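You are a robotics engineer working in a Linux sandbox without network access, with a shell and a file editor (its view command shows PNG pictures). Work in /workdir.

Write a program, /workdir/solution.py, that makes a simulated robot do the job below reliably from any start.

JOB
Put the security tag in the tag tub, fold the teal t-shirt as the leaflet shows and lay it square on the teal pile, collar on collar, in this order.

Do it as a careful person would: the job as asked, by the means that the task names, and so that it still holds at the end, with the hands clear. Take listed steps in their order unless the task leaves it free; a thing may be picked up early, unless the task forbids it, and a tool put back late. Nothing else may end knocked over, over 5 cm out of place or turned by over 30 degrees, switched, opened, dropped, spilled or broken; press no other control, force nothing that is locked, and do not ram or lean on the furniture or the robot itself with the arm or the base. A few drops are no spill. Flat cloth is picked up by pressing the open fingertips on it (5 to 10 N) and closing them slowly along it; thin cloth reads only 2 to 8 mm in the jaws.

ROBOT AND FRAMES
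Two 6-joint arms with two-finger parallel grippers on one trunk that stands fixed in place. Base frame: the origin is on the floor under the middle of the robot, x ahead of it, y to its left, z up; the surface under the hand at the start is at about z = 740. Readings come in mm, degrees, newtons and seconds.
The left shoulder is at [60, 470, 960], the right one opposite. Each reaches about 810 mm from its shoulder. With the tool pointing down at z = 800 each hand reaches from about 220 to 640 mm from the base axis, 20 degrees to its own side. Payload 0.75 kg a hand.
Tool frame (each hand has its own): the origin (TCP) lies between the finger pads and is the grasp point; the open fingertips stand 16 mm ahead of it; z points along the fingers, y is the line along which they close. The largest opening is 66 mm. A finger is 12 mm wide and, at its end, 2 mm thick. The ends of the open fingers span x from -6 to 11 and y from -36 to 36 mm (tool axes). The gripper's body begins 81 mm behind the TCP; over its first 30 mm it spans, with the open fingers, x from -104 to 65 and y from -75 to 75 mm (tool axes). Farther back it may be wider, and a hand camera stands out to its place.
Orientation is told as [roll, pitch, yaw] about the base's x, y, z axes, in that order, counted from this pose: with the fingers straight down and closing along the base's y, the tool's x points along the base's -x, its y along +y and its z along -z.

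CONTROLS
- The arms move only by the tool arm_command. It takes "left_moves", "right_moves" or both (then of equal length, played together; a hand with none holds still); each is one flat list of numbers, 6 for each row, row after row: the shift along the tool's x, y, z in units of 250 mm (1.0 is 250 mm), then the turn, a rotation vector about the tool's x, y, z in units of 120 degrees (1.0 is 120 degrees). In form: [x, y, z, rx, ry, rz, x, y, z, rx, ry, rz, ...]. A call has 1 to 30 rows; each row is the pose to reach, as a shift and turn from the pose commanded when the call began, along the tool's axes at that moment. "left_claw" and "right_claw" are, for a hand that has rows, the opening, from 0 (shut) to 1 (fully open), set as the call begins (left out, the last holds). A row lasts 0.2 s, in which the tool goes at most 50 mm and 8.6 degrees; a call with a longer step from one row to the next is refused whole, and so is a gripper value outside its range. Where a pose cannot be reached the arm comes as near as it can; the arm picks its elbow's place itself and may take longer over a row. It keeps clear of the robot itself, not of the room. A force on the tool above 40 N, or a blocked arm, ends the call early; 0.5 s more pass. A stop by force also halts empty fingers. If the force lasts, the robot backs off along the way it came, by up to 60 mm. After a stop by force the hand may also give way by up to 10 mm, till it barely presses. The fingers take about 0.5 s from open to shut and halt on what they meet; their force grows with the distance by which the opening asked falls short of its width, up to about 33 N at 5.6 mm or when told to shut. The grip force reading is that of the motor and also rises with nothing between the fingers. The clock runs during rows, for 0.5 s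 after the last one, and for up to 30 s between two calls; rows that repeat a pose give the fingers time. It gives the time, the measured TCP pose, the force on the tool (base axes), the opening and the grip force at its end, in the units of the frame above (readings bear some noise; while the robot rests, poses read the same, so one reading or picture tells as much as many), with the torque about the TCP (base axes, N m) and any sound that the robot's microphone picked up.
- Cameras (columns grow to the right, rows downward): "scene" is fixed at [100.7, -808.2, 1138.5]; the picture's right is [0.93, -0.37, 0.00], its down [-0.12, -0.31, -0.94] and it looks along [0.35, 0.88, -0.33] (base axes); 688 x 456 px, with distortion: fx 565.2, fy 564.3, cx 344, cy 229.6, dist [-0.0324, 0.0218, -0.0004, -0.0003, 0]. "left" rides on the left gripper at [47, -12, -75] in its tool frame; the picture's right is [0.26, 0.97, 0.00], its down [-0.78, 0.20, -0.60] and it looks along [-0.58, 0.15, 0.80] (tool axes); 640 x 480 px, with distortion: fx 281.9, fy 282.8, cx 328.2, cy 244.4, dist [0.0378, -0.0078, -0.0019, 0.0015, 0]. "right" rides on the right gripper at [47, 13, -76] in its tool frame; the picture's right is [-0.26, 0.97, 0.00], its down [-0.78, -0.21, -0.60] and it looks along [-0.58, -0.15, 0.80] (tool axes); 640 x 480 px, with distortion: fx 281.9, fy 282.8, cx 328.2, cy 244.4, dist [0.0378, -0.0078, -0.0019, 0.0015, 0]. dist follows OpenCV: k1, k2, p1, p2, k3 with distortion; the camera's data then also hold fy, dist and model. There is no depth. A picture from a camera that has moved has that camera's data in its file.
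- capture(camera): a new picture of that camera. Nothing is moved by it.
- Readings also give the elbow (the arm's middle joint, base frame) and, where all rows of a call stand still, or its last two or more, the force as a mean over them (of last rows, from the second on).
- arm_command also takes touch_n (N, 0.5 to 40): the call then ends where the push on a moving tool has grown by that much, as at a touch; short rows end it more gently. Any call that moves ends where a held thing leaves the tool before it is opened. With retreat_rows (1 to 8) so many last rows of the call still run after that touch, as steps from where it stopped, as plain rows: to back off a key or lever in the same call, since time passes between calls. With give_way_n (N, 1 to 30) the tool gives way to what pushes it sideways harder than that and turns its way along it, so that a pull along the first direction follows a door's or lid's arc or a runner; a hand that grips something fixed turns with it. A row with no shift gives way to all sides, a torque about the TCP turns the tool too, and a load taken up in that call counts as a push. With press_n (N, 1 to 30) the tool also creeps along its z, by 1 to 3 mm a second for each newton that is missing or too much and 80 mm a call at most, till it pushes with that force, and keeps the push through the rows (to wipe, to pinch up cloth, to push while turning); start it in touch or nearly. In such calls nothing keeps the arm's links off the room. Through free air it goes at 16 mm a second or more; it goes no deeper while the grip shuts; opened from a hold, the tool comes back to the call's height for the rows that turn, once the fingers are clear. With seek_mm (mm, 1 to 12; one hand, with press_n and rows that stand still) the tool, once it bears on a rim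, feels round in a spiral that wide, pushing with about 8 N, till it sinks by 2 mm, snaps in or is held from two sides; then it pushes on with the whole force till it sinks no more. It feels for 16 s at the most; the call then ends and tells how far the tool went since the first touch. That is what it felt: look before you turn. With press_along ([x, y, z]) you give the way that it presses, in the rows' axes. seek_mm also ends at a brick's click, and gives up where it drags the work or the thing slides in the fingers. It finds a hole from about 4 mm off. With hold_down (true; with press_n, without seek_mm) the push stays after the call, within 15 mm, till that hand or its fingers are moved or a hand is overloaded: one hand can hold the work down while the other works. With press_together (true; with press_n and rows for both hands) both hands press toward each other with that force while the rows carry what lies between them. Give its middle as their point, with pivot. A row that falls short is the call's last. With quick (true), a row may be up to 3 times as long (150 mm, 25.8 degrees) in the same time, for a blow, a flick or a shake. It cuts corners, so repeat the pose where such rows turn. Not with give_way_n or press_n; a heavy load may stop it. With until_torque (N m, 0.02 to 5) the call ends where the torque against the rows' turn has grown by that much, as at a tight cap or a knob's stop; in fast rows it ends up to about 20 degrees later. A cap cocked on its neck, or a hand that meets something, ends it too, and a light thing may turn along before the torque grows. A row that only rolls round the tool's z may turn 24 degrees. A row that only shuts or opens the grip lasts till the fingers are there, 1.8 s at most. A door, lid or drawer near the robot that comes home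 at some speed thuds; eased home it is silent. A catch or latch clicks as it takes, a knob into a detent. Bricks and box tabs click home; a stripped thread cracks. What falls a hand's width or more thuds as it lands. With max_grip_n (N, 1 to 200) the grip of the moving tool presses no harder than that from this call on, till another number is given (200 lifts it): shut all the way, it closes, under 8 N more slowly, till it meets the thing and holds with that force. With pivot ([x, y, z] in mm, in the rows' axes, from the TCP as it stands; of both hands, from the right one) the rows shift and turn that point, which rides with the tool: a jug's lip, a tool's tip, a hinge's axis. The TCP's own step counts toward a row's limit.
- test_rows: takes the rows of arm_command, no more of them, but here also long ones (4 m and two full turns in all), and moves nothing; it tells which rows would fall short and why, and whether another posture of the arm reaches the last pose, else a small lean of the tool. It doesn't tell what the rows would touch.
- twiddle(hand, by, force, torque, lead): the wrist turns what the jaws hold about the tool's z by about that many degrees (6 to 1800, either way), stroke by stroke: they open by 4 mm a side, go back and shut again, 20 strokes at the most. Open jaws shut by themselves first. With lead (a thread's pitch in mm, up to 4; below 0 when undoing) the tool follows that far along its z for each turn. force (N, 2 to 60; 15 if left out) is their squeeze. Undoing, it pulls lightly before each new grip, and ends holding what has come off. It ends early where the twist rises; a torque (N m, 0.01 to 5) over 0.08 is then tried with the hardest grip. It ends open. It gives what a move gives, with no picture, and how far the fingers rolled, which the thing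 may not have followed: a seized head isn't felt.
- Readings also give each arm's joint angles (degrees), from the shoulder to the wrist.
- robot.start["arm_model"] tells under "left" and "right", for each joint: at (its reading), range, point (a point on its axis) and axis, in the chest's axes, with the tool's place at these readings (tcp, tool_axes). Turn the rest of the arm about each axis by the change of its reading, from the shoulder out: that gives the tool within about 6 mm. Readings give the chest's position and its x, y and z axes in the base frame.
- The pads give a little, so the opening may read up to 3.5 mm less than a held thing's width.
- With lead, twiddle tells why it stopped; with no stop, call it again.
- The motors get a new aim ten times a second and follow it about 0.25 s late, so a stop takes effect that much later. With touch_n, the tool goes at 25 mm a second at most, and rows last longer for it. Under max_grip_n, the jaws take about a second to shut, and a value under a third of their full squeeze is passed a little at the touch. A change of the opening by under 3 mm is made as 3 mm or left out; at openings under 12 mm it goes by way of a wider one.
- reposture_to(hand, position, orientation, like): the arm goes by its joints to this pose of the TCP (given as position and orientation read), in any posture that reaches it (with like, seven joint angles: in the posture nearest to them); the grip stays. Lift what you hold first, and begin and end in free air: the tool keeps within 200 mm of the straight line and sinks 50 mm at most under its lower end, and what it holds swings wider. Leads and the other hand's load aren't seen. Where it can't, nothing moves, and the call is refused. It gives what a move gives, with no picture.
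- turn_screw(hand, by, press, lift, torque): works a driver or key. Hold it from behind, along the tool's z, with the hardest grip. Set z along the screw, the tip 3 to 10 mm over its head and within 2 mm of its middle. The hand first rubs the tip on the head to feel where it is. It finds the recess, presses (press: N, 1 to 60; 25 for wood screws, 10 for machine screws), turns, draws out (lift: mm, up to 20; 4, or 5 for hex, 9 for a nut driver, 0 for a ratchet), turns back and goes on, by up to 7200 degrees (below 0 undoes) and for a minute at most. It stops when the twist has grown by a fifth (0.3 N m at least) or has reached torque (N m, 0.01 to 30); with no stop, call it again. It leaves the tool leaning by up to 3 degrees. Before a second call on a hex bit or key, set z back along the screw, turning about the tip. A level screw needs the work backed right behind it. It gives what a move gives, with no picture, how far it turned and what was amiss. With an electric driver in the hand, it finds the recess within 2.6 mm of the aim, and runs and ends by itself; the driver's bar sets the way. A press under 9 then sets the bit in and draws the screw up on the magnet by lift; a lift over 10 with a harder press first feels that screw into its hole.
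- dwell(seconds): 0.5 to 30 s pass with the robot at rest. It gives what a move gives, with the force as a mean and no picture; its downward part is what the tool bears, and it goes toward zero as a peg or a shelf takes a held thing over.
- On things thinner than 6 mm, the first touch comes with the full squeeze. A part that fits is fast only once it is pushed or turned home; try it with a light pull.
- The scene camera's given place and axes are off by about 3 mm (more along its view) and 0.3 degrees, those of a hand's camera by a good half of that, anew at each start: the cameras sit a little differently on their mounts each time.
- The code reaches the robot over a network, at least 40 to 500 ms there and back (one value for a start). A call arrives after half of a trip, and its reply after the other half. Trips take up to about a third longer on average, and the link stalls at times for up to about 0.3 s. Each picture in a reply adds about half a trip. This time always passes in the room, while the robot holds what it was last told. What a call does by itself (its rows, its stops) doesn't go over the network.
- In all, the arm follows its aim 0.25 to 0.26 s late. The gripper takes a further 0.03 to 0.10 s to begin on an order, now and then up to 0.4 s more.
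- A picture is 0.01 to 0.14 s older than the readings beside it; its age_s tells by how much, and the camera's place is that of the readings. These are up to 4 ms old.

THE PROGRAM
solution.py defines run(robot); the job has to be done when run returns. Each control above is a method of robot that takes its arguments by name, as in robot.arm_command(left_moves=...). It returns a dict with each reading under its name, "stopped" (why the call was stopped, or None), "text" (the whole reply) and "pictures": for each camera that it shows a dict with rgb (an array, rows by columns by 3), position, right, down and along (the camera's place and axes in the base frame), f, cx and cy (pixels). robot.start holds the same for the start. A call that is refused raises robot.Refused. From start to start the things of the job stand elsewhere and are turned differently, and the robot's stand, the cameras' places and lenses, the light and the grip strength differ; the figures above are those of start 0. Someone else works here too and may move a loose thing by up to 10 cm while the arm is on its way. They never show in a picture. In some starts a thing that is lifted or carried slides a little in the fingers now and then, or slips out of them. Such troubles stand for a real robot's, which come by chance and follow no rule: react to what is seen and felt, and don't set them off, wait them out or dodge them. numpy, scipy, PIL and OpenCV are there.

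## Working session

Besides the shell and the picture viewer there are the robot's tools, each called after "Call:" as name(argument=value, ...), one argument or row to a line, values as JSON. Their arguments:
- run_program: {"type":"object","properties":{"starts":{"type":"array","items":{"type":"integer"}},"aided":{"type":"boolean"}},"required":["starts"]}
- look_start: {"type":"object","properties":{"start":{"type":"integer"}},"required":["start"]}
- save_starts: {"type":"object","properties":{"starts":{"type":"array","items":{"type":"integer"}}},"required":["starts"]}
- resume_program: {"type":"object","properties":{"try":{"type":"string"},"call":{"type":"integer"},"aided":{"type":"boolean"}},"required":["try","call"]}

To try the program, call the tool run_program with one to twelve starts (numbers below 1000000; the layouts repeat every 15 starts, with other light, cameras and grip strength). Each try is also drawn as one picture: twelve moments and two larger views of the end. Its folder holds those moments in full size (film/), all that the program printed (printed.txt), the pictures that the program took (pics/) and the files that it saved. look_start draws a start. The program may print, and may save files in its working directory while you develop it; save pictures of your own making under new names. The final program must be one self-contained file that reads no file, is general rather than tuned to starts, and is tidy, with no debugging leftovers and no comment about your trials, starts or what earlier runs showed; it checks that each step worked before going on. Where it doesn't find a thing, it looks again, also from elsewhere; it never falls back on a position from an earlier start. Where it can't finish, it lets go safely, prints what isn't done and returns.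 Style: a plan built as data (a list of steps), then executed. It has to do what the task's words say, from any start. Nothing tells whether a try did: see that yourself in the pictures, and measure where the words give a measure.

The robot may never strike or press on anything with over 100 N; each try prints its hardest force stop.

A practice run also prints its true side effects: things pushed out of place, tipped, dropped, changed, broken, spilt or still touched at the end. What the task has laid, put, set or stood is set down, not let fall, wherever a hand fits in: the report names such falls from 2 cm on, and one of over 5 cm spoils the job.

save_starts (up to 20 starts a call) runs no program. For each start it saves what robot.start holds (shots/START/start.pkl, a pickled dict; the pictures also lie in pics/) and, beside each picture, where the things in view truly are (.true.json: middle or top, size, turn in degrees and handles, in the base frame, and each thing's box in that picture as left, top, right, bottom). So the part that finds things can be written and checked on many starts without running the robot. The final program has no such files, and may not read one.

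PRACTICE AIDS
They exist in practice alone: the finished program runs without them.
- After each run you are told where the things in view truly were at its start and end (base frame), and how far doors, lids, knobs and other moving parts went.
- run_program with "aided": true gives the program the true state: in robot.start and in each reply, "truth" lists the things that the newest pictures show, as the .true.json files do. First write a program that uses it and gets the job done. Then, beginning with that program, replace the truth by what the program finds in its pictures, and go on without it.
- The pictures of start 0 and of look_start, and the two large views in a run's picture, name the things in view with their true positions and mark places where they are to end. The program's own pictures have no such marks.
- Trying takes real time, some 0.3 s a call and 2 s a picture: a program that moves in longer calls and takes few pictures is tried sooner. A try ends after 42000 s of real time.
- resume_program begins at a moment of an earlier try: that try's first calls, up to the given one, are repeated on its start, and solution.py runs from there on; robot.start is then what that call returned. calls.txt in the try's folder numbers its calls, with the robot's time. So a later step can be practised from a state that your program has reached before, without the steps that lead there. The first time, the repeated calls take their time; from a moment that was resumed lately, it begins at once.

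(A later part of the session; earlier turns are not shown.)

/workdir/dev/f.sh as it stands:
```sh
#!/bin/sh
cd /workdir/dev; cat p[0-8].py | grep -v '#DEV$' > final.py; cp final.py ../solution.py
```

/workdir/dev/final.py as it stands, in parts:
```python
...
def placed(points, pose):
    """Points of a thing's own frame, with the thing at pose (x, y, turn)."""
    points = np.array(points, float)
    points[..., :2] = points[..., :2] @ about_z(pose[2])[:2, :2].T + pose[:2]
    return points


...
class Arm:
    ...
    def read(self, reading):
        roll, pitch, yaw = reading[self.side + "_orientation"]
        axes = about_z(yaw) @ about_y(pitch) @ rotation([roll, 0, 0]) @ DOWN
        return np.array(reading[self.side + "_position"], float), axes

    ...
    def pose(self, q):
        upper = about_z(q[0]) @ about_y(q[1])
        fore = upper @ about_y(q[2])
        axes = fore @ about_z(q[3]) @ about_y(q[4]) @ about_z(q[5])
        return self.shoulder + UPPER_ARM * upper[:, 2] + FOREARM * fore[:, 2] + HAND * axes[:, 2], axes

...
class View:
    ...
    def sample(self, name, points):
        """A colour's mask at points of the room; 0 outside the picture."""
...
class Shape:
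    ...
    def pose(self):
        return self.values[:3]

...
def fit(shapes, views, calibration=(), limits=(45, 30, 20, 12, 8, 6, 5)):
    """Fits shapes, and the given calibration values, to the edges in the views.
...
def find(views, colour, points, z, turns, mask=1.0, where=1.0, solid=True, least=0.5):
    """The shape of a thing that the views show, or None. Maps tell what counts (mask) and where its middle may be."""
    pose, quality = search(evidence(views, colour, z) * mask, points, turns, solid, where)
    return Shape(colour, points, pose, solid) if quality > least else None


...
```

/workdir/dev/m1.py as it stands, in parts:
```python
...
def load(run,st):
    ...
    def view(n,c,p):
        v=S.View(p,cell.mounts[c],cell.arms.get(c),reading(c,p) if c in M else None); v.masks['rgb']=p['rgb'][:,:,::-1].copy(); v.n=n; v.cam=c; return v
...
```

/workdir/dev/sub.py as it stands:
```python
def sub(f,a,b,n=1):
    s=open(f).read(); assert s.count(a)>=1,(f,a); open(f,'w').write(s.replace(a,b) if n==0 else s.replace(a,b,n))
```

Call:
run_program(
  starts=[300,302,303,304,305,307,308,309,310,311,313,314],
)

```text
start 300: the program ran to its end; ended at 281 s after 147 calls; force stops 0; side effects: none; picture: runs/061_start300/film.png
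truly, at the start (base frame, mm): security tag middle [411.0, 321.0, 751.0], turned -129.0 degrees; tag tub top [371.0, -289.0, 744.0], turned -61.0 degrees; teal t-shirt middle [501.0, 142.0, 744.0], its own corners (two of the hem, then the upper outer ends) [[294.0, 305.0, 745.0], [593.0, 162.0, 747.0], [618.0, -115.0, 743.0], [543.0, 382.0, 741.0]], the middle of its top edge [666.0, 147.0, 742.0], 75% lying open; tag tub middle [371.0, -289.0, 760.0], turned -61.0 degrees; folded teal t-shirt middle [610.0, -310.0, 792.0], turned -62.0 degrees; folded teal t-shirt middle [612.0, -308.0, 771.0], turned -61.0 degrees; folded teal t-shirt middle [611.0, -316.0, 750.0], turned -64.0 degrees
truly, at the end (base frame, mm): security tag middle [370.0, -289.0, 755.0], turned 162.0 degrees; tag tub top [371.0, -289.0, 744.0], turned -61.0 degrees; teal t-shirt middle [599.0, -316.0, 815.0], its own corners (two of the hem, then the upper outer ends) [[635.0, -258.0, 817.0], [668.0, -340.0, 811.0], [665.0, -361.0, 812.0], [656.0, -312.0, 808.0]], the middle of its top edge [709.0, -265.0, 803.0], 31% lying open; tag tub middle [371.0, -289.0, 760.0], turned -61.0 degrees; folded teal t-shirt middle [602.0, -312.0, 792.0], turned -65.0 degrees; folded teal t-shirt middle [606.0, -315.0, 771.0], turned -63.0 degrees; folded teal t-shirt middle [603.0, -318.0, 750.0], turned -65.0 degrees
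Done.

start 302: the program ran to its end; ended at 291 s after 152 calls; force stops 0; side effects: none; picture: runs/061_start302/film.png
truly, at the start (base frame, mm): security tag middle [474.0, 412.0, 751.0], turned 11.0 degrees; tag tub top [327.0, -330.0, 744.0], turned -95.0 degrees; teal t-shirt middle [499.0, 60.0, 744.0], its own corners (two of the hem, then the upper outer ends) [[305.0, 239.0, 746.0], [592.0, 73.0, 747.0], [595.0, -205.0, 742.0], [559.0, 296.0, 741.0]], the middle of its top edge [664.0, 52.0, 742.0], 75% lying open; tag tub middle [327.0, -330.0, 760.0], turned -95.0 degrees; folded teal t-shirt middle [515.0, -421.0, 792.0], turned -88.0 degrees; folded teal t-shirt middle [522.0, -413.0, 771.0], turned -87.0 degrees; folded teal t-shirt middle [517.0, -422.0, 750.0], turned -89.0 degrees
truly, at the end (base frame, mm): security tag middle [324.0, -335.0, 755.0], turned 42.0 degrees; tag tub top [327.0, -330.0, 744.0], turned -95.0 degrees; teal t-shirt middle [518.0, -426.0, 815.0], its own corners (two of the hem, then the upper outer ends) [[583.0, -398.0, 811.0], [587.0, -458.0, 810.0], [573.0, -495.0, 815.0], [581.0, -440.0, 828.0]], the middle of its top edge [633.0, -436.0, 800.0], 28% lying open; folded teal t-shirt middle [517.0, -420.0, 792.0], turned -90.0 degrees; folded teal t-shirt middle [527.0, -421.0, 771.0], turned -90.0 degrees; folded teal t-shirt middle [525.0, -423.0, 750.0], turned -91.0 degrees; tag tub middle [327.0, -330.0, 760.0], turned -95.0 degrees
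Done.

start 303: the program ran to its end; ended at 321 s after 153 calls; force stops 0; side effects: none; picture: runs/061_start303/film.png
truly, at the start (base frame, mm): security tag middle [327.0, 425.0, 751.0], turned 36.0 degrees; tag tub top [269.0, -329.0, 744.0], turned -92.0 degrees; teal t-shirt middle [442.0, 114.0, 744.0], its own corners (two of the hem, then the upper outer ends) [[229.0, 269.0, 746.0], [533.0, 138.0, 747.0], [569.0, -137.0, 743.0], [474.0, 356.0, 741.0]], the middle of its top edge [607.0, 126.0, 742.0], 75% lying open; tag tub middle [269.0, -329.0, 760.0], turned -92.0 degrees; folded teal t-shirt middle [500.0, -337.0, 792.0], turned -68.0 degrees
truly, at the end (base frame, mm): security tag middle [267.0, -330.0, 755.0], turned 44.0 degrees; tag tub top [269.0, -329.0, 744.0], turned -92.0 degrees; teal t-shirt middle [502.0, -337.0, 815.0], its own corners (two of the hem, then the upper outer ends) [[551.0, -292.0, 812.0], [587.0, -361.0, 811.0], [579.0, -386.0, 815.0], [546.0, -332.0, 807.0]], the middle of its top edge [613.0, -302.0, 804.0], 31% lying open; folded teal t-shirt middle [503.0, -332.0, 792.0], turned -71.0 degrees; folded teal t-shirt middle [506.0, -330.0, 771.0], turned -69.0 degrees; folded teal t-shirt middle [502.0, -330.0, 750.0], turned -71.0 degrees; tag tub middle [269.0, -329.0, 760.0], turned -92.0 degrees
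Done.

start 304: the program ran to its end; ended at 337 s after 171 calls; force stops 0; side effects: none; picture: runs/061_start304/film.png
truly, at the start (base frame, mm): security tag middle [334.0, 396.0, 751.0], turned -28.0 degrees; tag tub top [350.0, -366.0, 744.0], turned -91.0 degrees; teal t-shirt middle [464.0, 99.0, 744.0], its own corners (two of the hem, then the upper outer ends) [[240.0, 238.0, 746.0], [554.0, 129.0, 747.0], [609.0, -143.0, 743.0], [479.0, 343.0, 741.0]], the middle of its top edge [628.0, 122.0, 742.0], 75% lying open; tag tub middle [350.0, -366.0, 760.0], turned -91.0 degrees; folded teal t-shirt middle [555.0, -357.0, 792.0], turned -73.0 degrees; folding leaflet middle [762.0, 54.0, 873.0], turned -88.0 degrees; folded teal t-shirt middle [560.0, -351.0, 771.0], turned -72.0 degrees; folded teal t-shirt middle [556.0, -356.0, 750.0], turned -74.0 degrees
truly, at the end (base frame, mm): security tag middle [346.0, -365.0, 755.0], turned 45.0 degrees; tag tub top [350.0, -366.0, 744.0], turned -91.0 degrees; teal t-shirt middle [551.0, -358.0, 816.0], its own corners (two of the hem, then the upper outer ends) [[624.0, -320.0, 821.0], [631.0, -414.0, 809.0], [631.0, -388.0, 807.0], [598.0, -361.0, 828.0]], the middle of its top edge [658.0, -318.0, 804.0], 29% lying open; folded teal t-shirt middle [554.0, -354.0, 792.0], turned -76.0 degrees; tag tub middle [350.0, -366.0, 760.0], turned -91.0 degrees; folded teal t-shirt middle [560.0, -350.0, 771.0], turned -74.0 degrees; folded teal t-shirt middle [556.0, -350.0, 750.0], turned -76.0 degrees
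Done.

start 305: the program ran to its end; ended at 286 s after 151 calls; force stops 0; side effects: none; picture: runs/061_start305/film.png
truly, at the start (base frame, mm): security tag middle [388.0, 349.0, 751.0], turned -172.0 degrees; tag tub top [242.0, -412.0, 744.0], turned -84.0 degrees; teal t-shirt middle [414.0, 80.0, 744.0], its own corners (two of the hem, then the upper outer ends) [[212.0, 250.0, 746.0], [506.0, 97.0, 747.0], [522.0, -181.0, 743.0], [463.0, 318.0, 741.0]], the middle of its top edge [579.0, 79.0, 742.0], 75% lying open; tag tub middle [242.0, -412.0, 760.0], turned -84.0 degrees; folded teal t-shirt middle [447.0, -402.0, 792.0], turned -76.0 degrees; folded teal t-shirt middle [452.0, -393.0, 771.0], turned -75.0 degrees
truly, at the end (base frame, mm): security tag middle [240.0, -412.0, 755.0], turned 138.0 degrees; tag tub top [243.0, -411.0, 744.0], turned -83.0 degrees; teal t-shirt middle [441.0, -407.0, 816.0], its own corners (two of the hem, then the upper outer ends) [[508.0, -372.0, 822.0], [518.0, -457.0, 806.0], [517.0, -462.0, 809.0], [437.0, -424.0, 818.0]], the middle of its top edge [556.0, -366.0, 804.0], 30% lying open; folded teal t-shirt middle [450.0, -404.0, 792.0], turned -79.0 degrees; folded teal t-shirt middle [455.0, -396.0, 771.0], turned -78.0 degrees; folded teal t-shirt middle [451.0, -398.0, 750.0], turned -79.0 degrees; tag tub middle [243.0, -411.0, 760.0], turned -83.0 degrees
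Done.

start 307: the program ran to its end; ended at 295 s after 159 calls; force stops 0; side effects: none; picture: runs/061_start307/film.png
truly, at the start (base frame, mm): security tag middle [335.0, 352.0, 751.0], turned 105.0 degrees; tag tub top [326.0, -330.0, 744.0], turned -89.0 degrees; teal t-shirt middle [489.0, 132.0, 744.0], its own corners (two of the hem, then the upper outer ends) [[277.0, 289.0, 746.0], [581.0, 155.0, 747.0], [613.0, -121.0, 742.0], [524.0, 374.0, 741.0]], the middle of its top edge [654.0, 142.0, 742.0], 75% lying open; tag tub middle [326.0, -330.0, 760.0], turned -89.0 degrees; folded teal t-shirt middle [558.0, -319.0, 792.0], turned -107.0 degrees; folded teal t-shirt middle [563.0, -319.0, 771.0], turned -106.0 degrees; folded teal t-shirt middle [556.0, -321.0, 750.0], turned -109.0 degrees
truly, at the end (base frame, mm): security tag middle [330.0, -338.0, 755.0], turned 143.0 degrees; tag tub top [326.0, -330.0, 744.0], turned -89.0 degrees; teal t-shirt middle [555.0, -306.0, 817.0], its own corners (two of the hem, then the upper outer ends) [[625.0, -311.0, 813.0], [619.0, -367.0, 811.0], [602.0, -386.0, 816.0], [567.0, -350.0, 830.0]], the middle of its top edge [665.0, -325.0, 804.0], 27% lying open; folded teal t-shirt middle [564.0, -306.0, 792.0], turned -105.0 degrees; tag tub middle [326.0, -330.0, 760.0], turned -89.0 degrees; folded teal t-shirt middle [571.0, -309.0, 771.0], turned -102.0 degrees; folded teal t-shirt middle [567.0, -303.0, 750.0], turned -102.0 degrees
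Done.

start 308: the program ran to its end; ended at 315 s after 174 calls; force stops 0; side effects: none; picture: runs/061_start308/film.png
truly, at the start (base frame, mm): security tag middle [323.0, 376.0, 751.0], turned -35.0 degrees; tag tub top [300.0, -336.0, 744.0], turned -99.0 degrees; teal t-shirt middle [462.0, 107.0, 744.0], its own corners (two of the hem, then the upper outer ends) [[244.0, 255.0, 745.0], [553.0, 133.0, 747.0], [597.0, -142.0, 743.0], [487.0, 349.0, 741.0]], the middle of its top edge [627.0, 123.0, 742.0], 75% lying open; tag tub middle [300.0, -336.0, 760.0], turned -99.0 degrees; folded teal t-shirt middle [545.0, -309.0, 792.0], turned -88.0 degrees; folded teal t-shirt middle [552.0, -302.0, 771.0], turned -87.0 degrees
truly, at the end (base frame, mm): security tag middle [292.0, -339.0, 755.0], turned 36.0 degrees; tag tub top [300.0, -336.0, 744.0], turned -99.0 degrees; teal t-shirt middle [521.0, -300.0, 817.0], its own corners (two of the hem, then the upper outer ends) [[608.0, -289.0, 817.0], [602.0, -351.0, 811.0], [571.0, -353.0, 822.0], [521.0, -347.0, 823.0]], the middle of its top edge [634.0, -302.0, 804.0], 26% lying open; folded teal t-shirt middle [535.0, -306.0, 792.0], turned -92.0 degrees; tag tub middle [300.0, -336.0, 760.0], turned -99.0 degrees; folded teal t-shirt middle [541.0, -304.0, 771.0], turned -90.0 degrees; folded teal t-shirt middle [538.0, -303.0, 750.0], turned -90.0 degrees
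fold hem and collar together, face up: the fingers missed the cloth
fold hem and collar together, face up: the folded shirt has not the right size
Done.

start 309: the program ran to its end; ended at 290 s after 153 calls; force stops 0; side effects: none; picture: runs/061_start309/film.png
truly, at the start (base frame, mm): security tag middle [346.0, 301.0, 751.0], turned -79.0 degrees; tag tub top [260.0, -351.0, 744.0], turned -85.0 degrees; teal t-shirt middle [431.0, 35.0, 744.0], its own corners (two of the hem, then the upper outer ends) [[229.0, 204.0, 746.0], [524.0, 52.0, 747.0], [540.0, -226.0, 743.0], [481.0, 274.0, 741.0]], the middle of its top edge [597.0, 34.0, 742.0], 75% lying open; folded teal t-shirt middle [468.0, -371.0, 792.0], turned -71.0 degrees; folded teal t-shirt middle [472.0, -365.0, 771.0], turned -70.0 degrees; tag tub middle [260.0, -351.0, 760.0], turned -85.0 degrees; folded teal t-shirt middle [469.0, -371.0, 750.0], turned -73.0 degrees; folding leaflet middle [708.0, 44.0, 873.0], turned -89.0 degrees
truly, at the end (base frame, mm): security tag middle [258.0, -347.0, 755.0], turned -44.0 degrees; tag tub top [260.0, -351.0, 744.0], turned -85.0 degrees; teal t-shirt middle [467.0, -373.0, 815.0], its own corners (two of the hem, then the upper outer ends) [[520.0, -330.0, 814.0], [555.0, -421.0, 808.0], [552.0, -445.0, 812.0], [526.0, -386.0, 823.0]], the middle of its top edge [570.0, -321.0, 804.0], 30% lying open; folded teal t-shirt middle [475.0, -369.0, 792.0], turned -74.0 degrees; folded teal t-shirt middle [479.0, -364.0, 771.0], turned -73.0 degrees; folded teal t-shirt middle [476.0, -365.0, 750.0], turned -75.0 degrees; tag tub middle [260.0, -351.0, 760.0], turned -85.0 degrees; folding leaflet middle [708.0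, 44.0, 873.0], turned -89.0 degrees
Done.

start 310: the program ran to its end; ended at 293 s after 152 calls; force stops 0; side effects: none; picture: runs/061_start310/film.png
truly, at the start (base frame, mm): security tag middle [419.0, 319.0, 751.0], turned -7.0 degrees; tag tub top [305.0, -334.0, 744.0], turned -117.0 degrees; teal t-shirt middle [434.0, -29.0, 744.0], its own corners (two of the hem, then the upper outer ends) [[224.0, 129.0, 746.0], [526.0, -6.0, 747.0], [557.0, -283.0, 743.0], [470.0, 212.0, 741.0]], the middle of its top edge [600.0, -20.0, 742.0], 75% lying open; tag tub middle [305.0, -334.0, 760.0], turned -117.0 degrees
truly, at the end (base frame, mm): security tag middle [302.0, -334.0, 755.0], turned 16.0 degrees; tag tub top [305.0, -334.0, 744.0], turned -117.0 degrees; teal t-shirt middle [521.0, -467.0, 814.0], its own corners (two of the hem, then the upper outer ends) [[596.0, -445.0, 815.0], [587.0, -514.0, 809.0], [560.0, -561.0, 813.0], [588.0, -479.0, 811.0]], the middle of its top edge [637.0, -490.0, 803.0], 30% lying open; folded teal t-shirt middle [524.0, -463.0, 792.0], turned -98.0 degrees; folded teal t-shirt middle [529.0, -469.0, 771.0], turned -98.0 degrees; folded teal t-shirt middle [526.0, -469.0, 750.0], turned -99.0 degrees
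Done.

start 311: the program ran to its end; ended at 282 s after 160 calls; force stops 0; side effects: none; picture: runs/061_start311/film.png
truly, at the start (base frame, mm): security tag middle [233.0, 430.0, 751.0], turned 63.0 degrees; tag tub top [236.0, -293.0, 744.0], turned -90.0 degrees; teal t-shirt middle [433.0, 118.0, 744.0], its own corners (two of the hem, then the upper outer ends) [[203.0, 247.0, 744.0], [521.0, 151.0, 747.0], [585.0, -119.0, 743.0], [439.0, 362.0, 741.0]], the middle of its top edge [596.0, 147.0, 742.0], 75% lying open; folded teal t-shirt middle [433.0, -312.0, 792.0], turned -90.0 degrees; folded teal t-shirt middle [441.0, -307.0, 771.0], turned -89.0 degrees; tag tub middle [236.0, -293.0, 760.0], turned -90.0 degrees; folded teal t-shirt middle [433.0, -315.0, 750.0], turned -92.0 degrees; folding leaflet middle [724.0, -41.0, 873.0], turned -95.0 degrees
truly, at the end (base frame, mm): security tag middle [235.0, -289.0, 755.0], turned -132.0 degrees; tag tub top [236.0, -293.0, 744.0], turned -90.0 degrees; teal t-shirt middle [428.0, -311.0, 815.0], its own corners (two of the hem, then the upper outer ends) [[481.0, -282.0, 822.0], [497.0, -393.0, 809.0], [480.0, -389.0, 818.0], [476.0, -326.0, 822.0]], the middle of its top edge [546.0, -320.0, 809.0], 30% lying open; folded teal t-shirt middle [442.0, -315.0, 792.0], turned -93.0 degrees; folded teal t-shirt middle [446.0, -314.0, 771.0], turned -91.0 degrees; folded teal t-shirt middle [441.0, -316.0, 750.0], turned -93.0 degrees; tag tub middle [236.0, -293.0, 760.0], turned -90.0 degrees
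Done.

start 313: the program ran to its end; ended at 272 s after 148 calls; force stops 0; side effects: none; picture: runs/061_start313/film.png
truly, at the start (base frame, mm): security tag middle [369.0, 287.0, 751.0], turned -70.0 degrees; tag tub top [227.0, -449.0, 744.0], turned -94.0 degrees; teal t-shirt middle [419.0, 25.0, 744.0], its own corners (two of the hem, then the upper outer ends) [[209.0, 185.0, 746.0], [510.0, 47.0, 747.0], [539.0, -230.0, 743.0], [457.0, 266.0, 741.0]], the middle of its top edge [584.0, 33.0, 742.0], 76% lying open; folded teal t-shirt middle [460.0, -386.0, 792.0], turned -95.0 degrees; folded teal t-shirt middle [465.0, -384.0, 771.0], turned -94.0 degrees; folded teal t-shirt middle [459.0, -392.0, 750.0], turned -97.0 degrees; tag tub middle [227.0, -449.0, 760.0], turned -94.0 degrees
truly, at the end (base frame, mm): security tag middle [219.0, -453.0, 755.0], turned 50.0 degrees; tag tub top [227.0, -449.0, 744.0], turned -94.0 degrees; teal t-shirt middle [450.0, -391.0, 816.0], its own corners (two of the hem, then the upper outer ends) [[528.0, -400.0, 816.0], [521.0, -452.0, 813.0], [485.0, -458.0, 812.0], [469.0, -349.0, 811.0]], the middle of its top edge [560.0, -408.0, 806.0], 28% lying open; folded teal t-shirt middle [460.0, -387.0, 792.0], turned -99.0 degrees; folded teal t-shirt middle [464.0, -392.0, 771.0], turned -97.0 degrees; folded teal t-shirt middle [461.0, -394.0, 750.0], turned -99.0 degrees; tag tub middle [227.0, -449.0, 760.0], turned -94.0 degrees
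Done.

start 314: the program ran to its end; ended at 381 s after 184 calls; force stops 0; side effects: none; picture: runs/061_start314/film.png
truly, at the start (base frame, mm): security tag middle [354.0, 405.0, 751.0], turned -120.0 degrees; tag tub top [256.0, -289.0, 744.0], turned -67.0 degrees; teal t-shirt middle [443.0, 178.0, 744.0], its own corners (two of the hem, then the upper outer ends) [[223.0, 324.0, 746.0], [533.0, 205.0, 747.0], [580.0, -69.0, 743.0], [465.0, 421.0, 741.0]], the middle of its top edge [608.0, 196.0, 742.0], 75% lying open; tag tub middle [256.0, -289.0, 760.0], turned -67.0 degrees; folded teal t-shirt middle [476.0, -328.0, 792.0], turned -98.0 degrees; folded teal t-shirt middle [482.0, -329.0, 771.0], turned -96.0 degrees; folded teal t-shirt middle [475.0, -337.0, 750.0], turned -99.0 degrees
truly, at the end (base frame, mm): security tag middle [246.0, -287.0, 755.0], turned -26.0 degrees; tag tub top [255.0, -293.0, 744.0], turned -68.0 degrees; teal t-shirt middle [470.0, -340.0, 816.0], its own corners (two of the hem, then the upper outer ends) [[540.0, -324.0, 812.0], [527.0, -404.0, 810.0], [489.0, -418.0, 814.0], [547.0, -389.0, 820.0]], the middle of its top edge [582.0, -370.0, 802.0], 29% lying open; folded teal t-shirt middle [473.0, -335.0, 792.0], turned -101.0 degrees; folded teal t-shirt middle [478.0, -340.0, 771.0], turned -99.0 degrees; folded teal t-shirt middle [475.0, -340.0, 750.0], turned -100.0 degrees; tag tub middle [255.0, -293.0, 760.0], turned -68.0 degrees; folding leaflet middle [742.0, 157.0, 873.0], turned -97.0 degrees
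put the security tag in the tub: the tag is not in the tub
Done.
```

```bash
cd /workdir/dev && python3 m2.py 61 300 302 303 304 305 307 308 309 310 311 313 314
```

```text
300 pats 0 LxW [236. 205.] W back/front [188. 201.] turn -1.6 most out f/b/l/r [3. 4. 7. 8.]
302 pats 1 LxW [229. 191.] W back/front [178. 188.] turn -1.7 most out f/b/l/r [ 0. -0. -0.  2.]
303 pats 1 LxW [235. 198.] W back/front [189. 195.] turn -0.4 most out f/b/l/r [4. 2. 2. 7.]
304 pats 2 LxW [228. 208.] W back/front [183. 197.] turn 0.5 most out f/b/l/r [-4.  2.  7. 12.]
305 pats 0 LxW [239. 202.] W back/front [184. 198.] turn 1.6 most out f/b/l/r [7. 3. 8. 5.]
307 pats 0 LxW [226. 193.] W back/front [164. 186.] turn 0.5 most out f/b/l/r [-9.  6.  4. -0.]
308 pats 0 LxW [227. 186.] W back/front [175. 180.] turn -1.7 most out f/b/l/r [-6.  4.  4. -7.]
309 pats 1 LxW [238. 206.] W back/front [183. 202.] turn -0.3 most out f/b/l/r [ 7.  2.  7. 10.]
310 pats 1 LxW [232. 204.] W back/front [187. 201.] turn -0.9 most out f/b/l/r [1. 2. 7. 8.]
311 pats 1 LxW [229. 202.] W back/front [187. 195.] turn -0.6 most out f/b/l/r [-11.  11.   7.   5.]
313 pats 0 LxW [228. 194.] W back/front [178. 191.] turn -0.7 most out f/b/l/r [-4.  3. -0.  5.]
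314 pats 0 LxW [236. 190.] W back/front [169. 188.] turn -3.3 most out f/b/l/r [ 5.  1. -4.  5.]
```

View /workdir/dev/z.png

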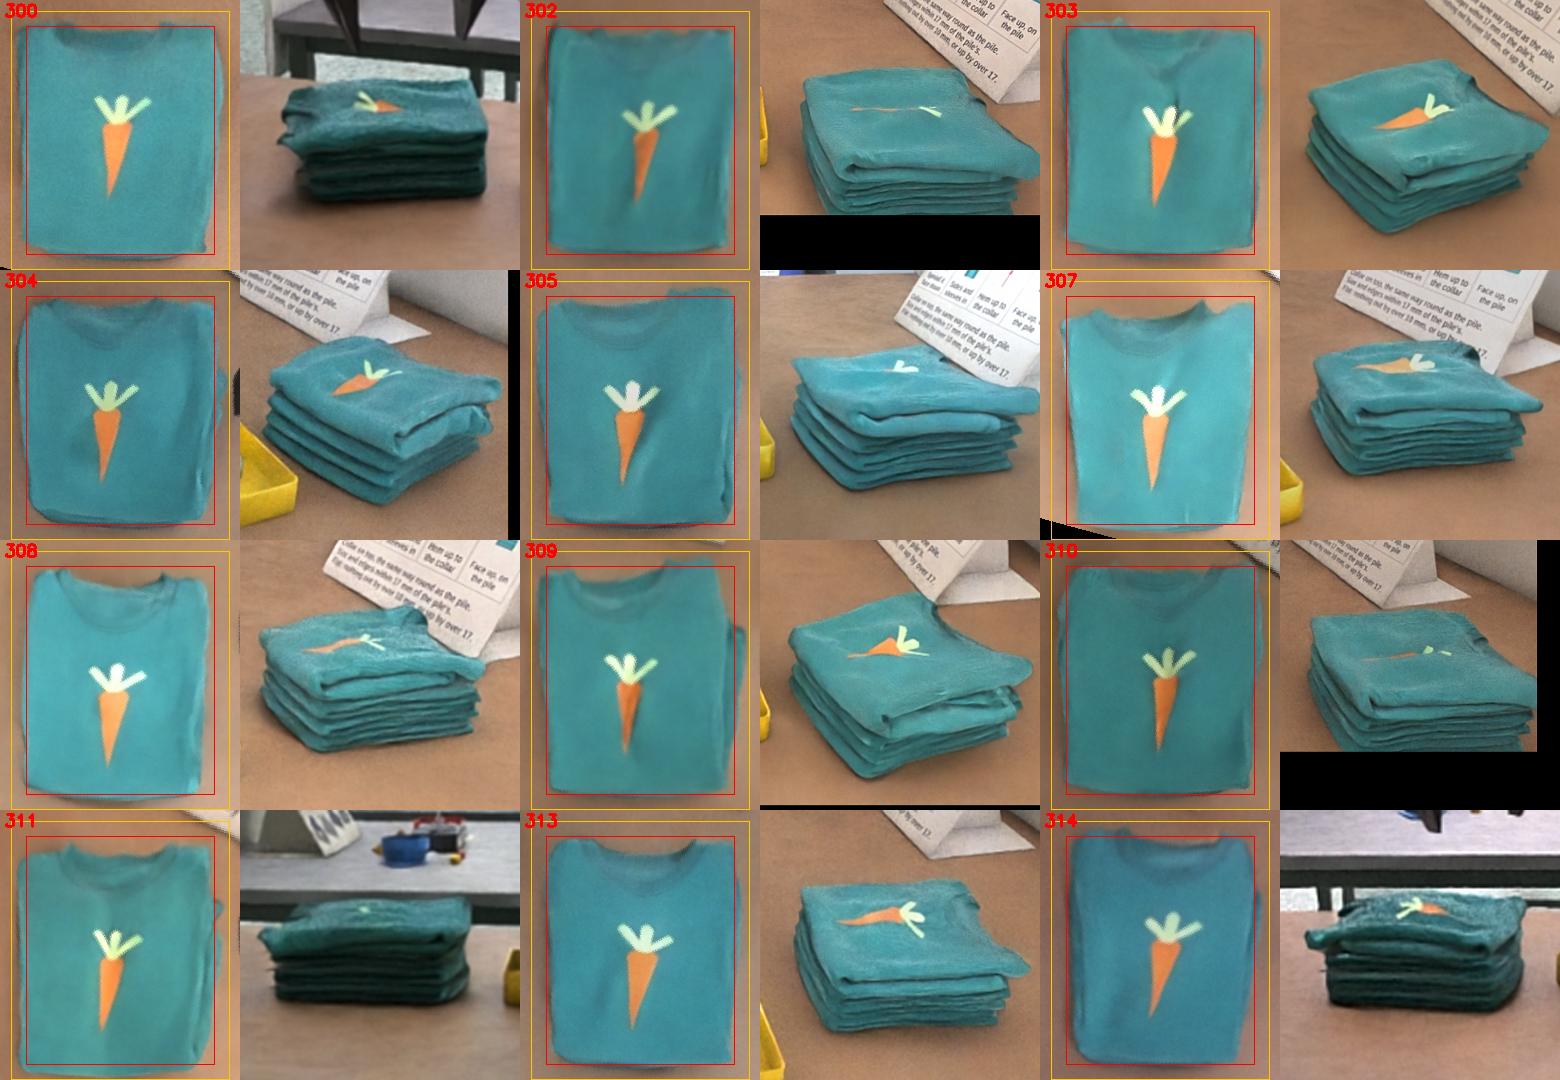

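```bash
cd /workdir/runs && sed -n 1,62p 061_start314/calls.txt | cut -c1-110; ls 061_start314/pics | grep png | head -40 | tr '\n' ' '; ls 061_start314; cat ../dev/m1.py
```

```text
1 2.2 s arm_command
2 2.7 s capture
3 3.3 s capture
4 6.8 s arm_command
5 7.2 s capture
6 7.8 s capture
7 10.8 s arm_command
8 13.3 s arm_command
9 13.8 s capture
10 15.5 s arm_command
11 16.8 s arm_command
12 18.1 s arm_command
13 22.2 s arm_command
14 23.5 s arm_command
15 25.2 s arm_command
16 26.7 s arm_command
17 30.0 s arm_command
18 33.2 s arm_command
19 33.6 s capture
20 36.7 s arm_command
21 37.0 s capture
22 38.7 s arm_command
23 40.0 s arm_command
24 41.3 s arm_command
25 43.8 s arm_command
26 45.3 s arm_command
27 46.7 s arm_command
28 48.2 s arm_command
29 49.8 s arm_command
30 50.2 s capture
31 51.6 s arm_command
32 54.8 s arm_command
33 55.2 s capture
34 55.8 s capture
35 59.1 s arm_command
36 59.5 s capture
37 60.2 s capture
38 61.7 s arm_command
39 64.8 s arm_command
40 65.4 s capture
41 67.9 s arm_command
42 68.3 s capture
43 69.9 s arm_command
44 71.2 s arm_command
45 72.7 s arm_command
46 74.1 s arm_command
47 75.6 s arm_command
48 77.2 s arm_command
49 78.8 s arm_command
50 80.3 s arm_command
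51 80.8 s capture
52 84.2 s arm_command
53 84.7 s capture
54 85.3 s capture
55 90.1 s arm_command
56 92.0 s arm_command
57 93.7 s arm_command
58 98.8 s arm_command
59 100.9 s arm_command
60 105.5 s arm_command
61 106.0 s capture
62 106.6 s capture
000_left.png 000_right.png 000_scene.png 002_left.png 003_right.png 006_left.png 007_right.png 011_left.png 023_right.png 026_right.png 037_right.png 041_left.png 042_right.png 044_left.png 045_right.png 049_right.png 052_right.png 063_right.png 066_left.png 067_right.png 077_left.png 078_right.png 090_left.png 091_right.png 092_scene.png 094_left.png 095_right.png 096_scene.png 098_left.png 099_right.png 100_scene.png 102_left.png 103_right.png 104_scene.png 110_left.png 111_right.png 119_left.png 120_right.png 133_left.png 134_right.png calls.txt
film
film.png
pics
printed.txt
solution.py
"""m1.py RUN START:x,y,turned ... : end state of a final-build try, in the true frame of the pile's top packet"""
import sys,glob,json,os,types,numpy as np,cv2
import final as S
np.set_printoptions(precision=0,suppress=True,linewidth=200)
M={'left':([47,-12,-75],[[.26,.97,0],[-.78,.2,-.6],[-.58,.15,.8]]),'right':([47,13,-76],[[-.26,.97,0],[-.78,-.21,-.6],[-.58,-.15,.8]])}
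def reading(c,p):
    u,_,vt=np.linalg.svd(np.array([p['right'],p['down'],p['along']]).T@np.array(M[c][1])); A=u@vt; R=A@S.DOWN
    return {c+'_position':np.array(p['position'])-A@M[c][0],c+'_orientation':np.degrees([np.arctan2(R[2,1],R[2,2]),-np.arcsin(R[2,0]),np.arctan2(R[1,0],R[0,0])])}
def pics(d):
    for f in sorted(glob.glob(d+'/pics/*.png')):
        n,c=os.path.basename(f)[:-4].split('_')[:2]; p=json.load(open(f[:-4]+'.json')); p['rgb']=cv2.imread(f)[:,:,::-1].copy(); yield int(n),c,p
def load(run,st):
    P=list(pics(f'/workdir/runs/{run:03d}_start{st}')); start={'pictures':{}}
    for n,c,p in P[:3]:
        if c in M: start.update(reading(c,p))
    cell=S.Cell(types.SimpleNamespace(start=start))
    def view(n,c,p):
        v=S.View(p,cell.mounts[c],cell.arms.get(c),reading(c,p) if c in M else None); v.masks['rgb']=p['rgb'][:,:,::-1].copy(); v.n=n; v.cam=c; return v
    cell.overview=[view(*q) for q in P[:7]]; S.see_things(cell)
    return cell,P,view
def grid(ims,cols):
    while len(ims)%cols: ims.append(ims[0]*0)
    cv2.imwrite('z.png',np.vstack([np.hstack(ims[i:i+cols]) for i in range(0,len(ims),cols)]))
if __name__=='__main__':
  ims=[]
  for a in sys.argv[2:]:
    st,pose=a.split(':'); pose=np.array(pose.split(','),float)+[0,0,90]; cell,P,view=load(int(sys.argv[1]),st)
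    V=[view(*q) for q in P[-4:] if q[1]=='right']; pts=S.within(S.silhouette(V,813),pose)
    e=[S.extent(pts,0,1,-75,75),S.extent(pts,0,-1,-70,70),S.extent(pts,1,1,-80,80),S.extent(pts,1,-1,-80,80)]
    print(st,'LxW',np.ptp(pts,axis=0),'median edges off the pile f/b/l/r',np.array(e)-[114.5,114.5,94.5,94.5],'most out',np.r_[pts[:,0].max(),-pts[:,0].min(),pts[:,1].max(),-pts[:,1].min()]-[114.5,114.5,94.5,94.5],'pile moved',round(S.distance(pose,cell.pile.pose)),round(pose[2]-cell.pile.pose[2]))
    X,Y=np.meshgrid(np.arange(145,-135,-1.),np.arange(135,-135,-1.),indexing='ij'); v=min(V,key=lambda v:S.distance(v.position,pose))
    im=np.ascontiguousarray(v.sample('rgb',S.placed(np.dstack([X,Y,np.full_like(X,815)]),pose)).astype(np.uint8))
    cv2.rectangle(im,(135-94,145-114),(135+94,145+114),(0,0,255),1); cv2.rectangle(im,(135-109,145-129),(135+109,145+129),(0,200,255),1)
    cv2.putText(im,st,(4,16),0,0.55,(0,0,255),2); ims.append(im)
  grid(ims,4)
```

```bash
cd /workdir/dev && python3 - <<'E'
import cv2,numpy as np,glob
a=[cv2.resize(cv2.imread(f'../runs/061_start314/pics/{n:03d}_right.png')[::-1,::-1],(400,300)) for n in (26,37,49,52)]
F=[f for f in sorted(glob.glob('../runs/061_start308/pics/*_right.png'))]; print([f[-13:-10] for f in F])
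b=[cv2.resize(cv2.imread(f)[::-1,::-1],(400,300)) for f in F[-16:-8]]
for im,f in zip(b,F[-16:-8]): cv2.putText(im,f[-13:-10],(4,16),0,0.6,(0,0,255),2)
cv2.imwrite('z.png',np.vstack([np.hstack(a),np.hstack(b[:4]),np.hstack(b[4:])]))
E
```

```text
['000', '003', '006', '023', '026', '036', '040', '051', '064', '069', '073', '082', '091', '105', '119', '123', '133', '143', '146', '148', '158', '166', '182', '192', '194', '202', '205']
```

View /workdir/dev/z.png

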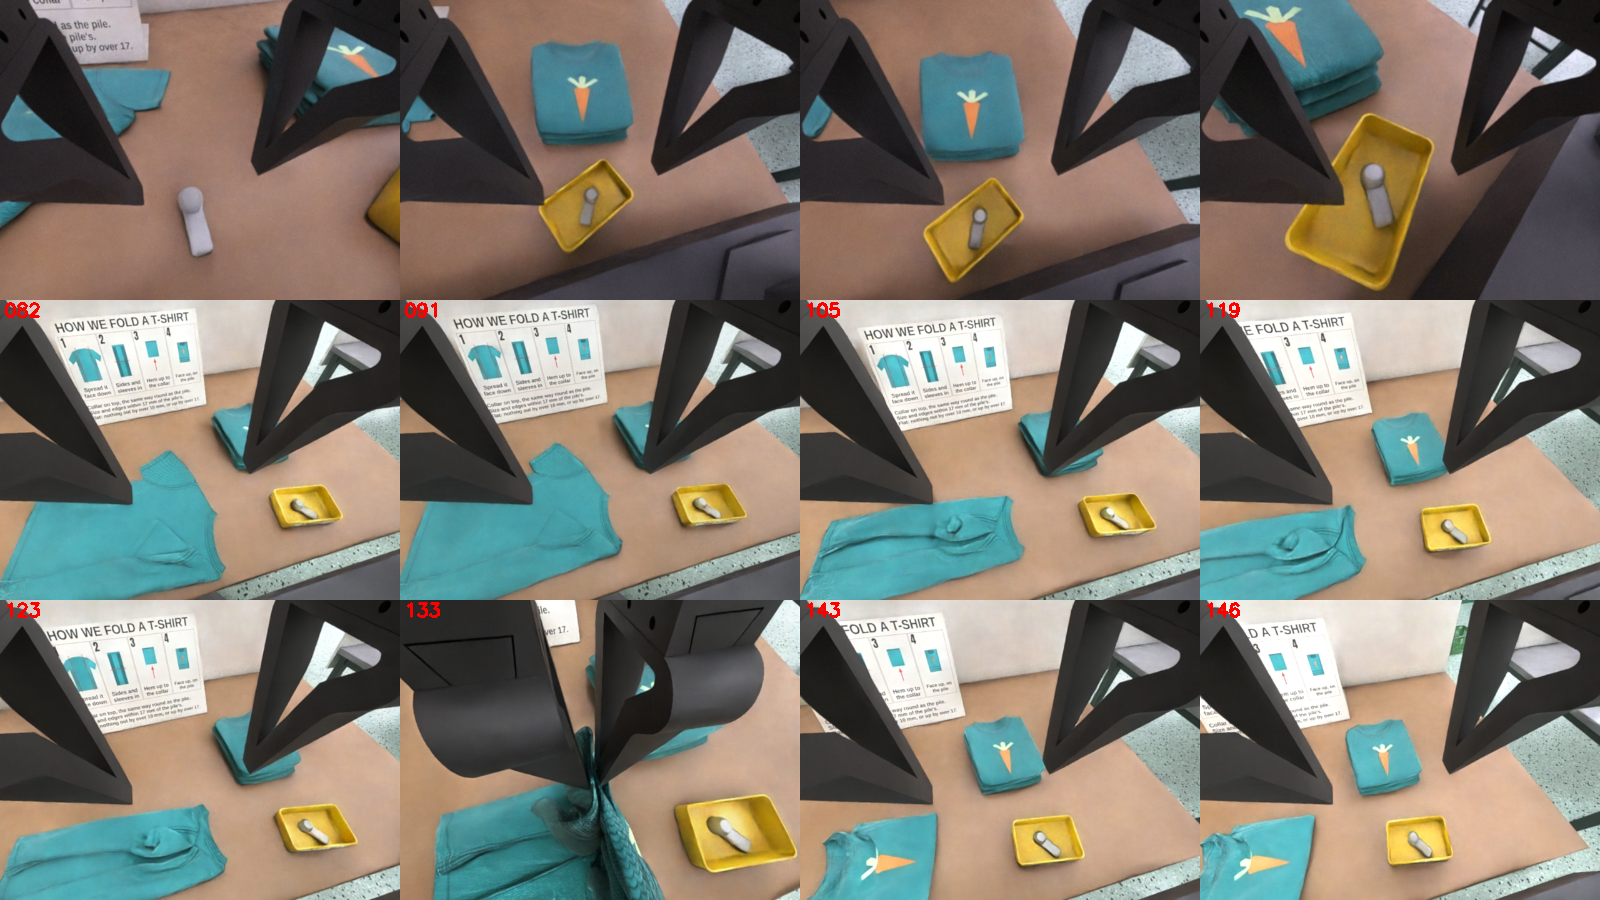

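```bash
cd /workdir/dev && cat > m5.py <<'E'
from m1 import *
import pickle
from multiprocessing import Pool
def one(d):
    run,st=int(d[8:11]),int(d.split('start')[1]); out=[]
    try: cell,P,view=load(run,st)
    except Exception as e: return []
    for q in P[7:26]:
        p=q[2]
        if q[1]!='right' or not(1020<p['position'][2]<1085 and abs(p['position'][1]-cell.tub.pose[1])<70): continue
        v=view(*q); tub=S.find([v],'yellow',S.TUB,760,range(-90,90,10))
        if tub is None: continue
        S.fit([tub],[v],limits=(15,10,7,5))
        image=np.log(cv2.GaussianBlur(p['rgb'].astype(np.float32),(0,0),0.8)+6); red,green,blue=np.moveaxis(image,2,0)
        brown=(red-green>0.08)&(red-green<0.45)&(green-blue>0)&(green-blue<0.45)&(red>4.5)&(np.abs(red-2*green+blue)<0.2)
        v.masks['log']=image-np.median(image[brown],axis=0)
        X,Y=np.meshgrid(np.arange(-56,56,1.),np.arange(-31,31,1.)); pts=S.placed(np.dstack([X,Y,X*0+754]),tub.pose)
        out.append((st,q[0],v.sample('log',pts),v.sample('rgb',pts).astype(np.uint8),v.sample('pale',pts).sum()))
    return out
D=[d for r in (35,36,38,40,42,56,61) for d in sorted(glob.glob(f'../runs/{r:03d}_start*'))]
with Pool(6) as P: R=sum(P.map(one,D),[])
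pickle.dump(R,open('tub.pkl','wb')); print(len(R))
E
python3 m5.py; cat > m6.py <<'E'
import pickle,numpy as np
R=pickle.load(open('tub.pkl','rb')); T=[]
for st,n,im,rgb,pale in R:
    r,g,b=np.moveaxis(im,2,0); cool=(g+b)/2-r; y=g-b
    T.append([st,n,pale]+[((cool>c)&(cool<.6)&(y<yy)&(g>gg)).sum() for c,yy,gg in((.15,9,0),(.1,.2,-.2),(.1,.2,-.4),(0,.25,-.4),(.1,.2,-.6))])
T=np.array(T).astype(int); T=T[np.argsort(T[:,5])]; has=T[:,5]>300
print(has.sum(),len(T)); print('with: min',T[has].min(0)[2:],'without: max',T[~has].max(0)[2:]); print(T[has][np.argsort(T[has][:,2])[:6]]); print(T[has][:3]); print(T[~has][-4:])
E
python3 m6.py
```

```text
177
85 177
with: min [ 168  587  844  936 1032  939] without: max [0 0 0 0 0 0]
[[ 314   37  168  696  960  985 1112  985]
 [ 314   49  211  587  844  960 1062  975]
 [ 311   37  244  723  915  967 1039  972]
 [  29   37  300  744  929  962 1072  987]
 [ 314   63  351  651  910 1000 1113 1008]
 [ 206   37  423  738  927  951 1064  951]]
[[ 208   37  507  721  904  936 1032  939]
 [  24   37  634  759  898  939 1067  963]
 [  44   37  578  761  888  948 1040  980]]
[[63 23  0  0  0  0  0  0]
 [66 23  0  0  0  0  0  0]
 [68 23  0  0  0  0  0  0]
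 [67 23  0  0  0  0  0  0]]
```

```bash
cd /workdir/dev && grep -n '"pale"\|"orange"' p[0-8].py | cut -c1-170; cmp final.py final_061.py && cmp final.py ../solution.py && echo same
```

```text
p2.py:27:                 "pale": (cool > 0.15) & (cool < 0.6) & (green > 0.15),
p2.py:28:                 "orange": (cool < -0.1) & (red > 0)}
p4.py:112:    note('   in tub', area(views, "pale", floor), area(views, "white", floor), area(views, "yellow", floor)); tag('tub')  #DEV
p4.py:113:    require(area(views, "pale", floor) > 200, "the tag is not in the tub")
p6.py:192:    note('   packet', *cell.folded[:3], area(views, "orange", placed(rounded_box(140, 100, 8, [(765, 0)]), pose)))  #DEV
p7.py:170:    note('   overhang', overhang(cell), area(cell.views, "orange", placed(rounded_box(140, 100, 8, [(828, 0)]), pose)))  #DEV
same
```

```bash
cd /workdir/dev && PYTHONPATH=. python3 - <<'E'
from sub import sub
sub('p2.py','''"pale": (cool > 0.15) & (cool < 0.6) & (green > 0.15),
                 "orange": (cool < -0.1) & (red > 0)}
''','''"pale": (cool > 0.1) & (cool < 0.6) & (yellow < 0.2) & (green > -0.4)}
        masks["orange"] = (cool < -0.1) & (red > 0)  #DEV
''')
sub('p4.py','floor) > 200','floor) > 300')
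E
./f.sh; diff final.py final_061.py; grep -nE '\bK\(|note\(|peek\(| tag\(|piles\(|open\(' final.py; awk 'length>120' final.py
python3 - <<'E'
import ast,re
s=open('final.py').read(); t=ast.parse(s)
names={n.name for n in ast.walk(t) if isinstance(n,(ast.FunctionDef,ast.ClassDef))}|{n.id for n in ast.walk(t) if isinstance(n,ast.Name) and isinstance(n.ctx,ast.Store)}|{n.attr for n in ast.walk(t) if isinstance(n,ast.Attribute) and isinstance(n.ctx,ast.Store)}
print('used once:',[n for n in names if len(re.findall(r'\b'+n+r'\b',s))<2])
import final
E
cp final.py final_062.py; cmp final.py ../solution.py && echo installed
```

```text
293c293,294
<                  "pale": (cool > 0.1) & (cool < 0.6) & (yellow < 0.2) & (green > -0.4)}
---
>                  "pale": (cool > 0.15) & (cool < 0.6) & (green > 0.15),
>                  "orange": (cool < -0.1) & (red > 0)}
752c753
<     require(area(views, "pale", floor) > 300, "the tag is not in the tub")
---
>     require(area(views, "pale", floor) > 200, "the tag is not in the tub")
used once: ['run']
installed
```

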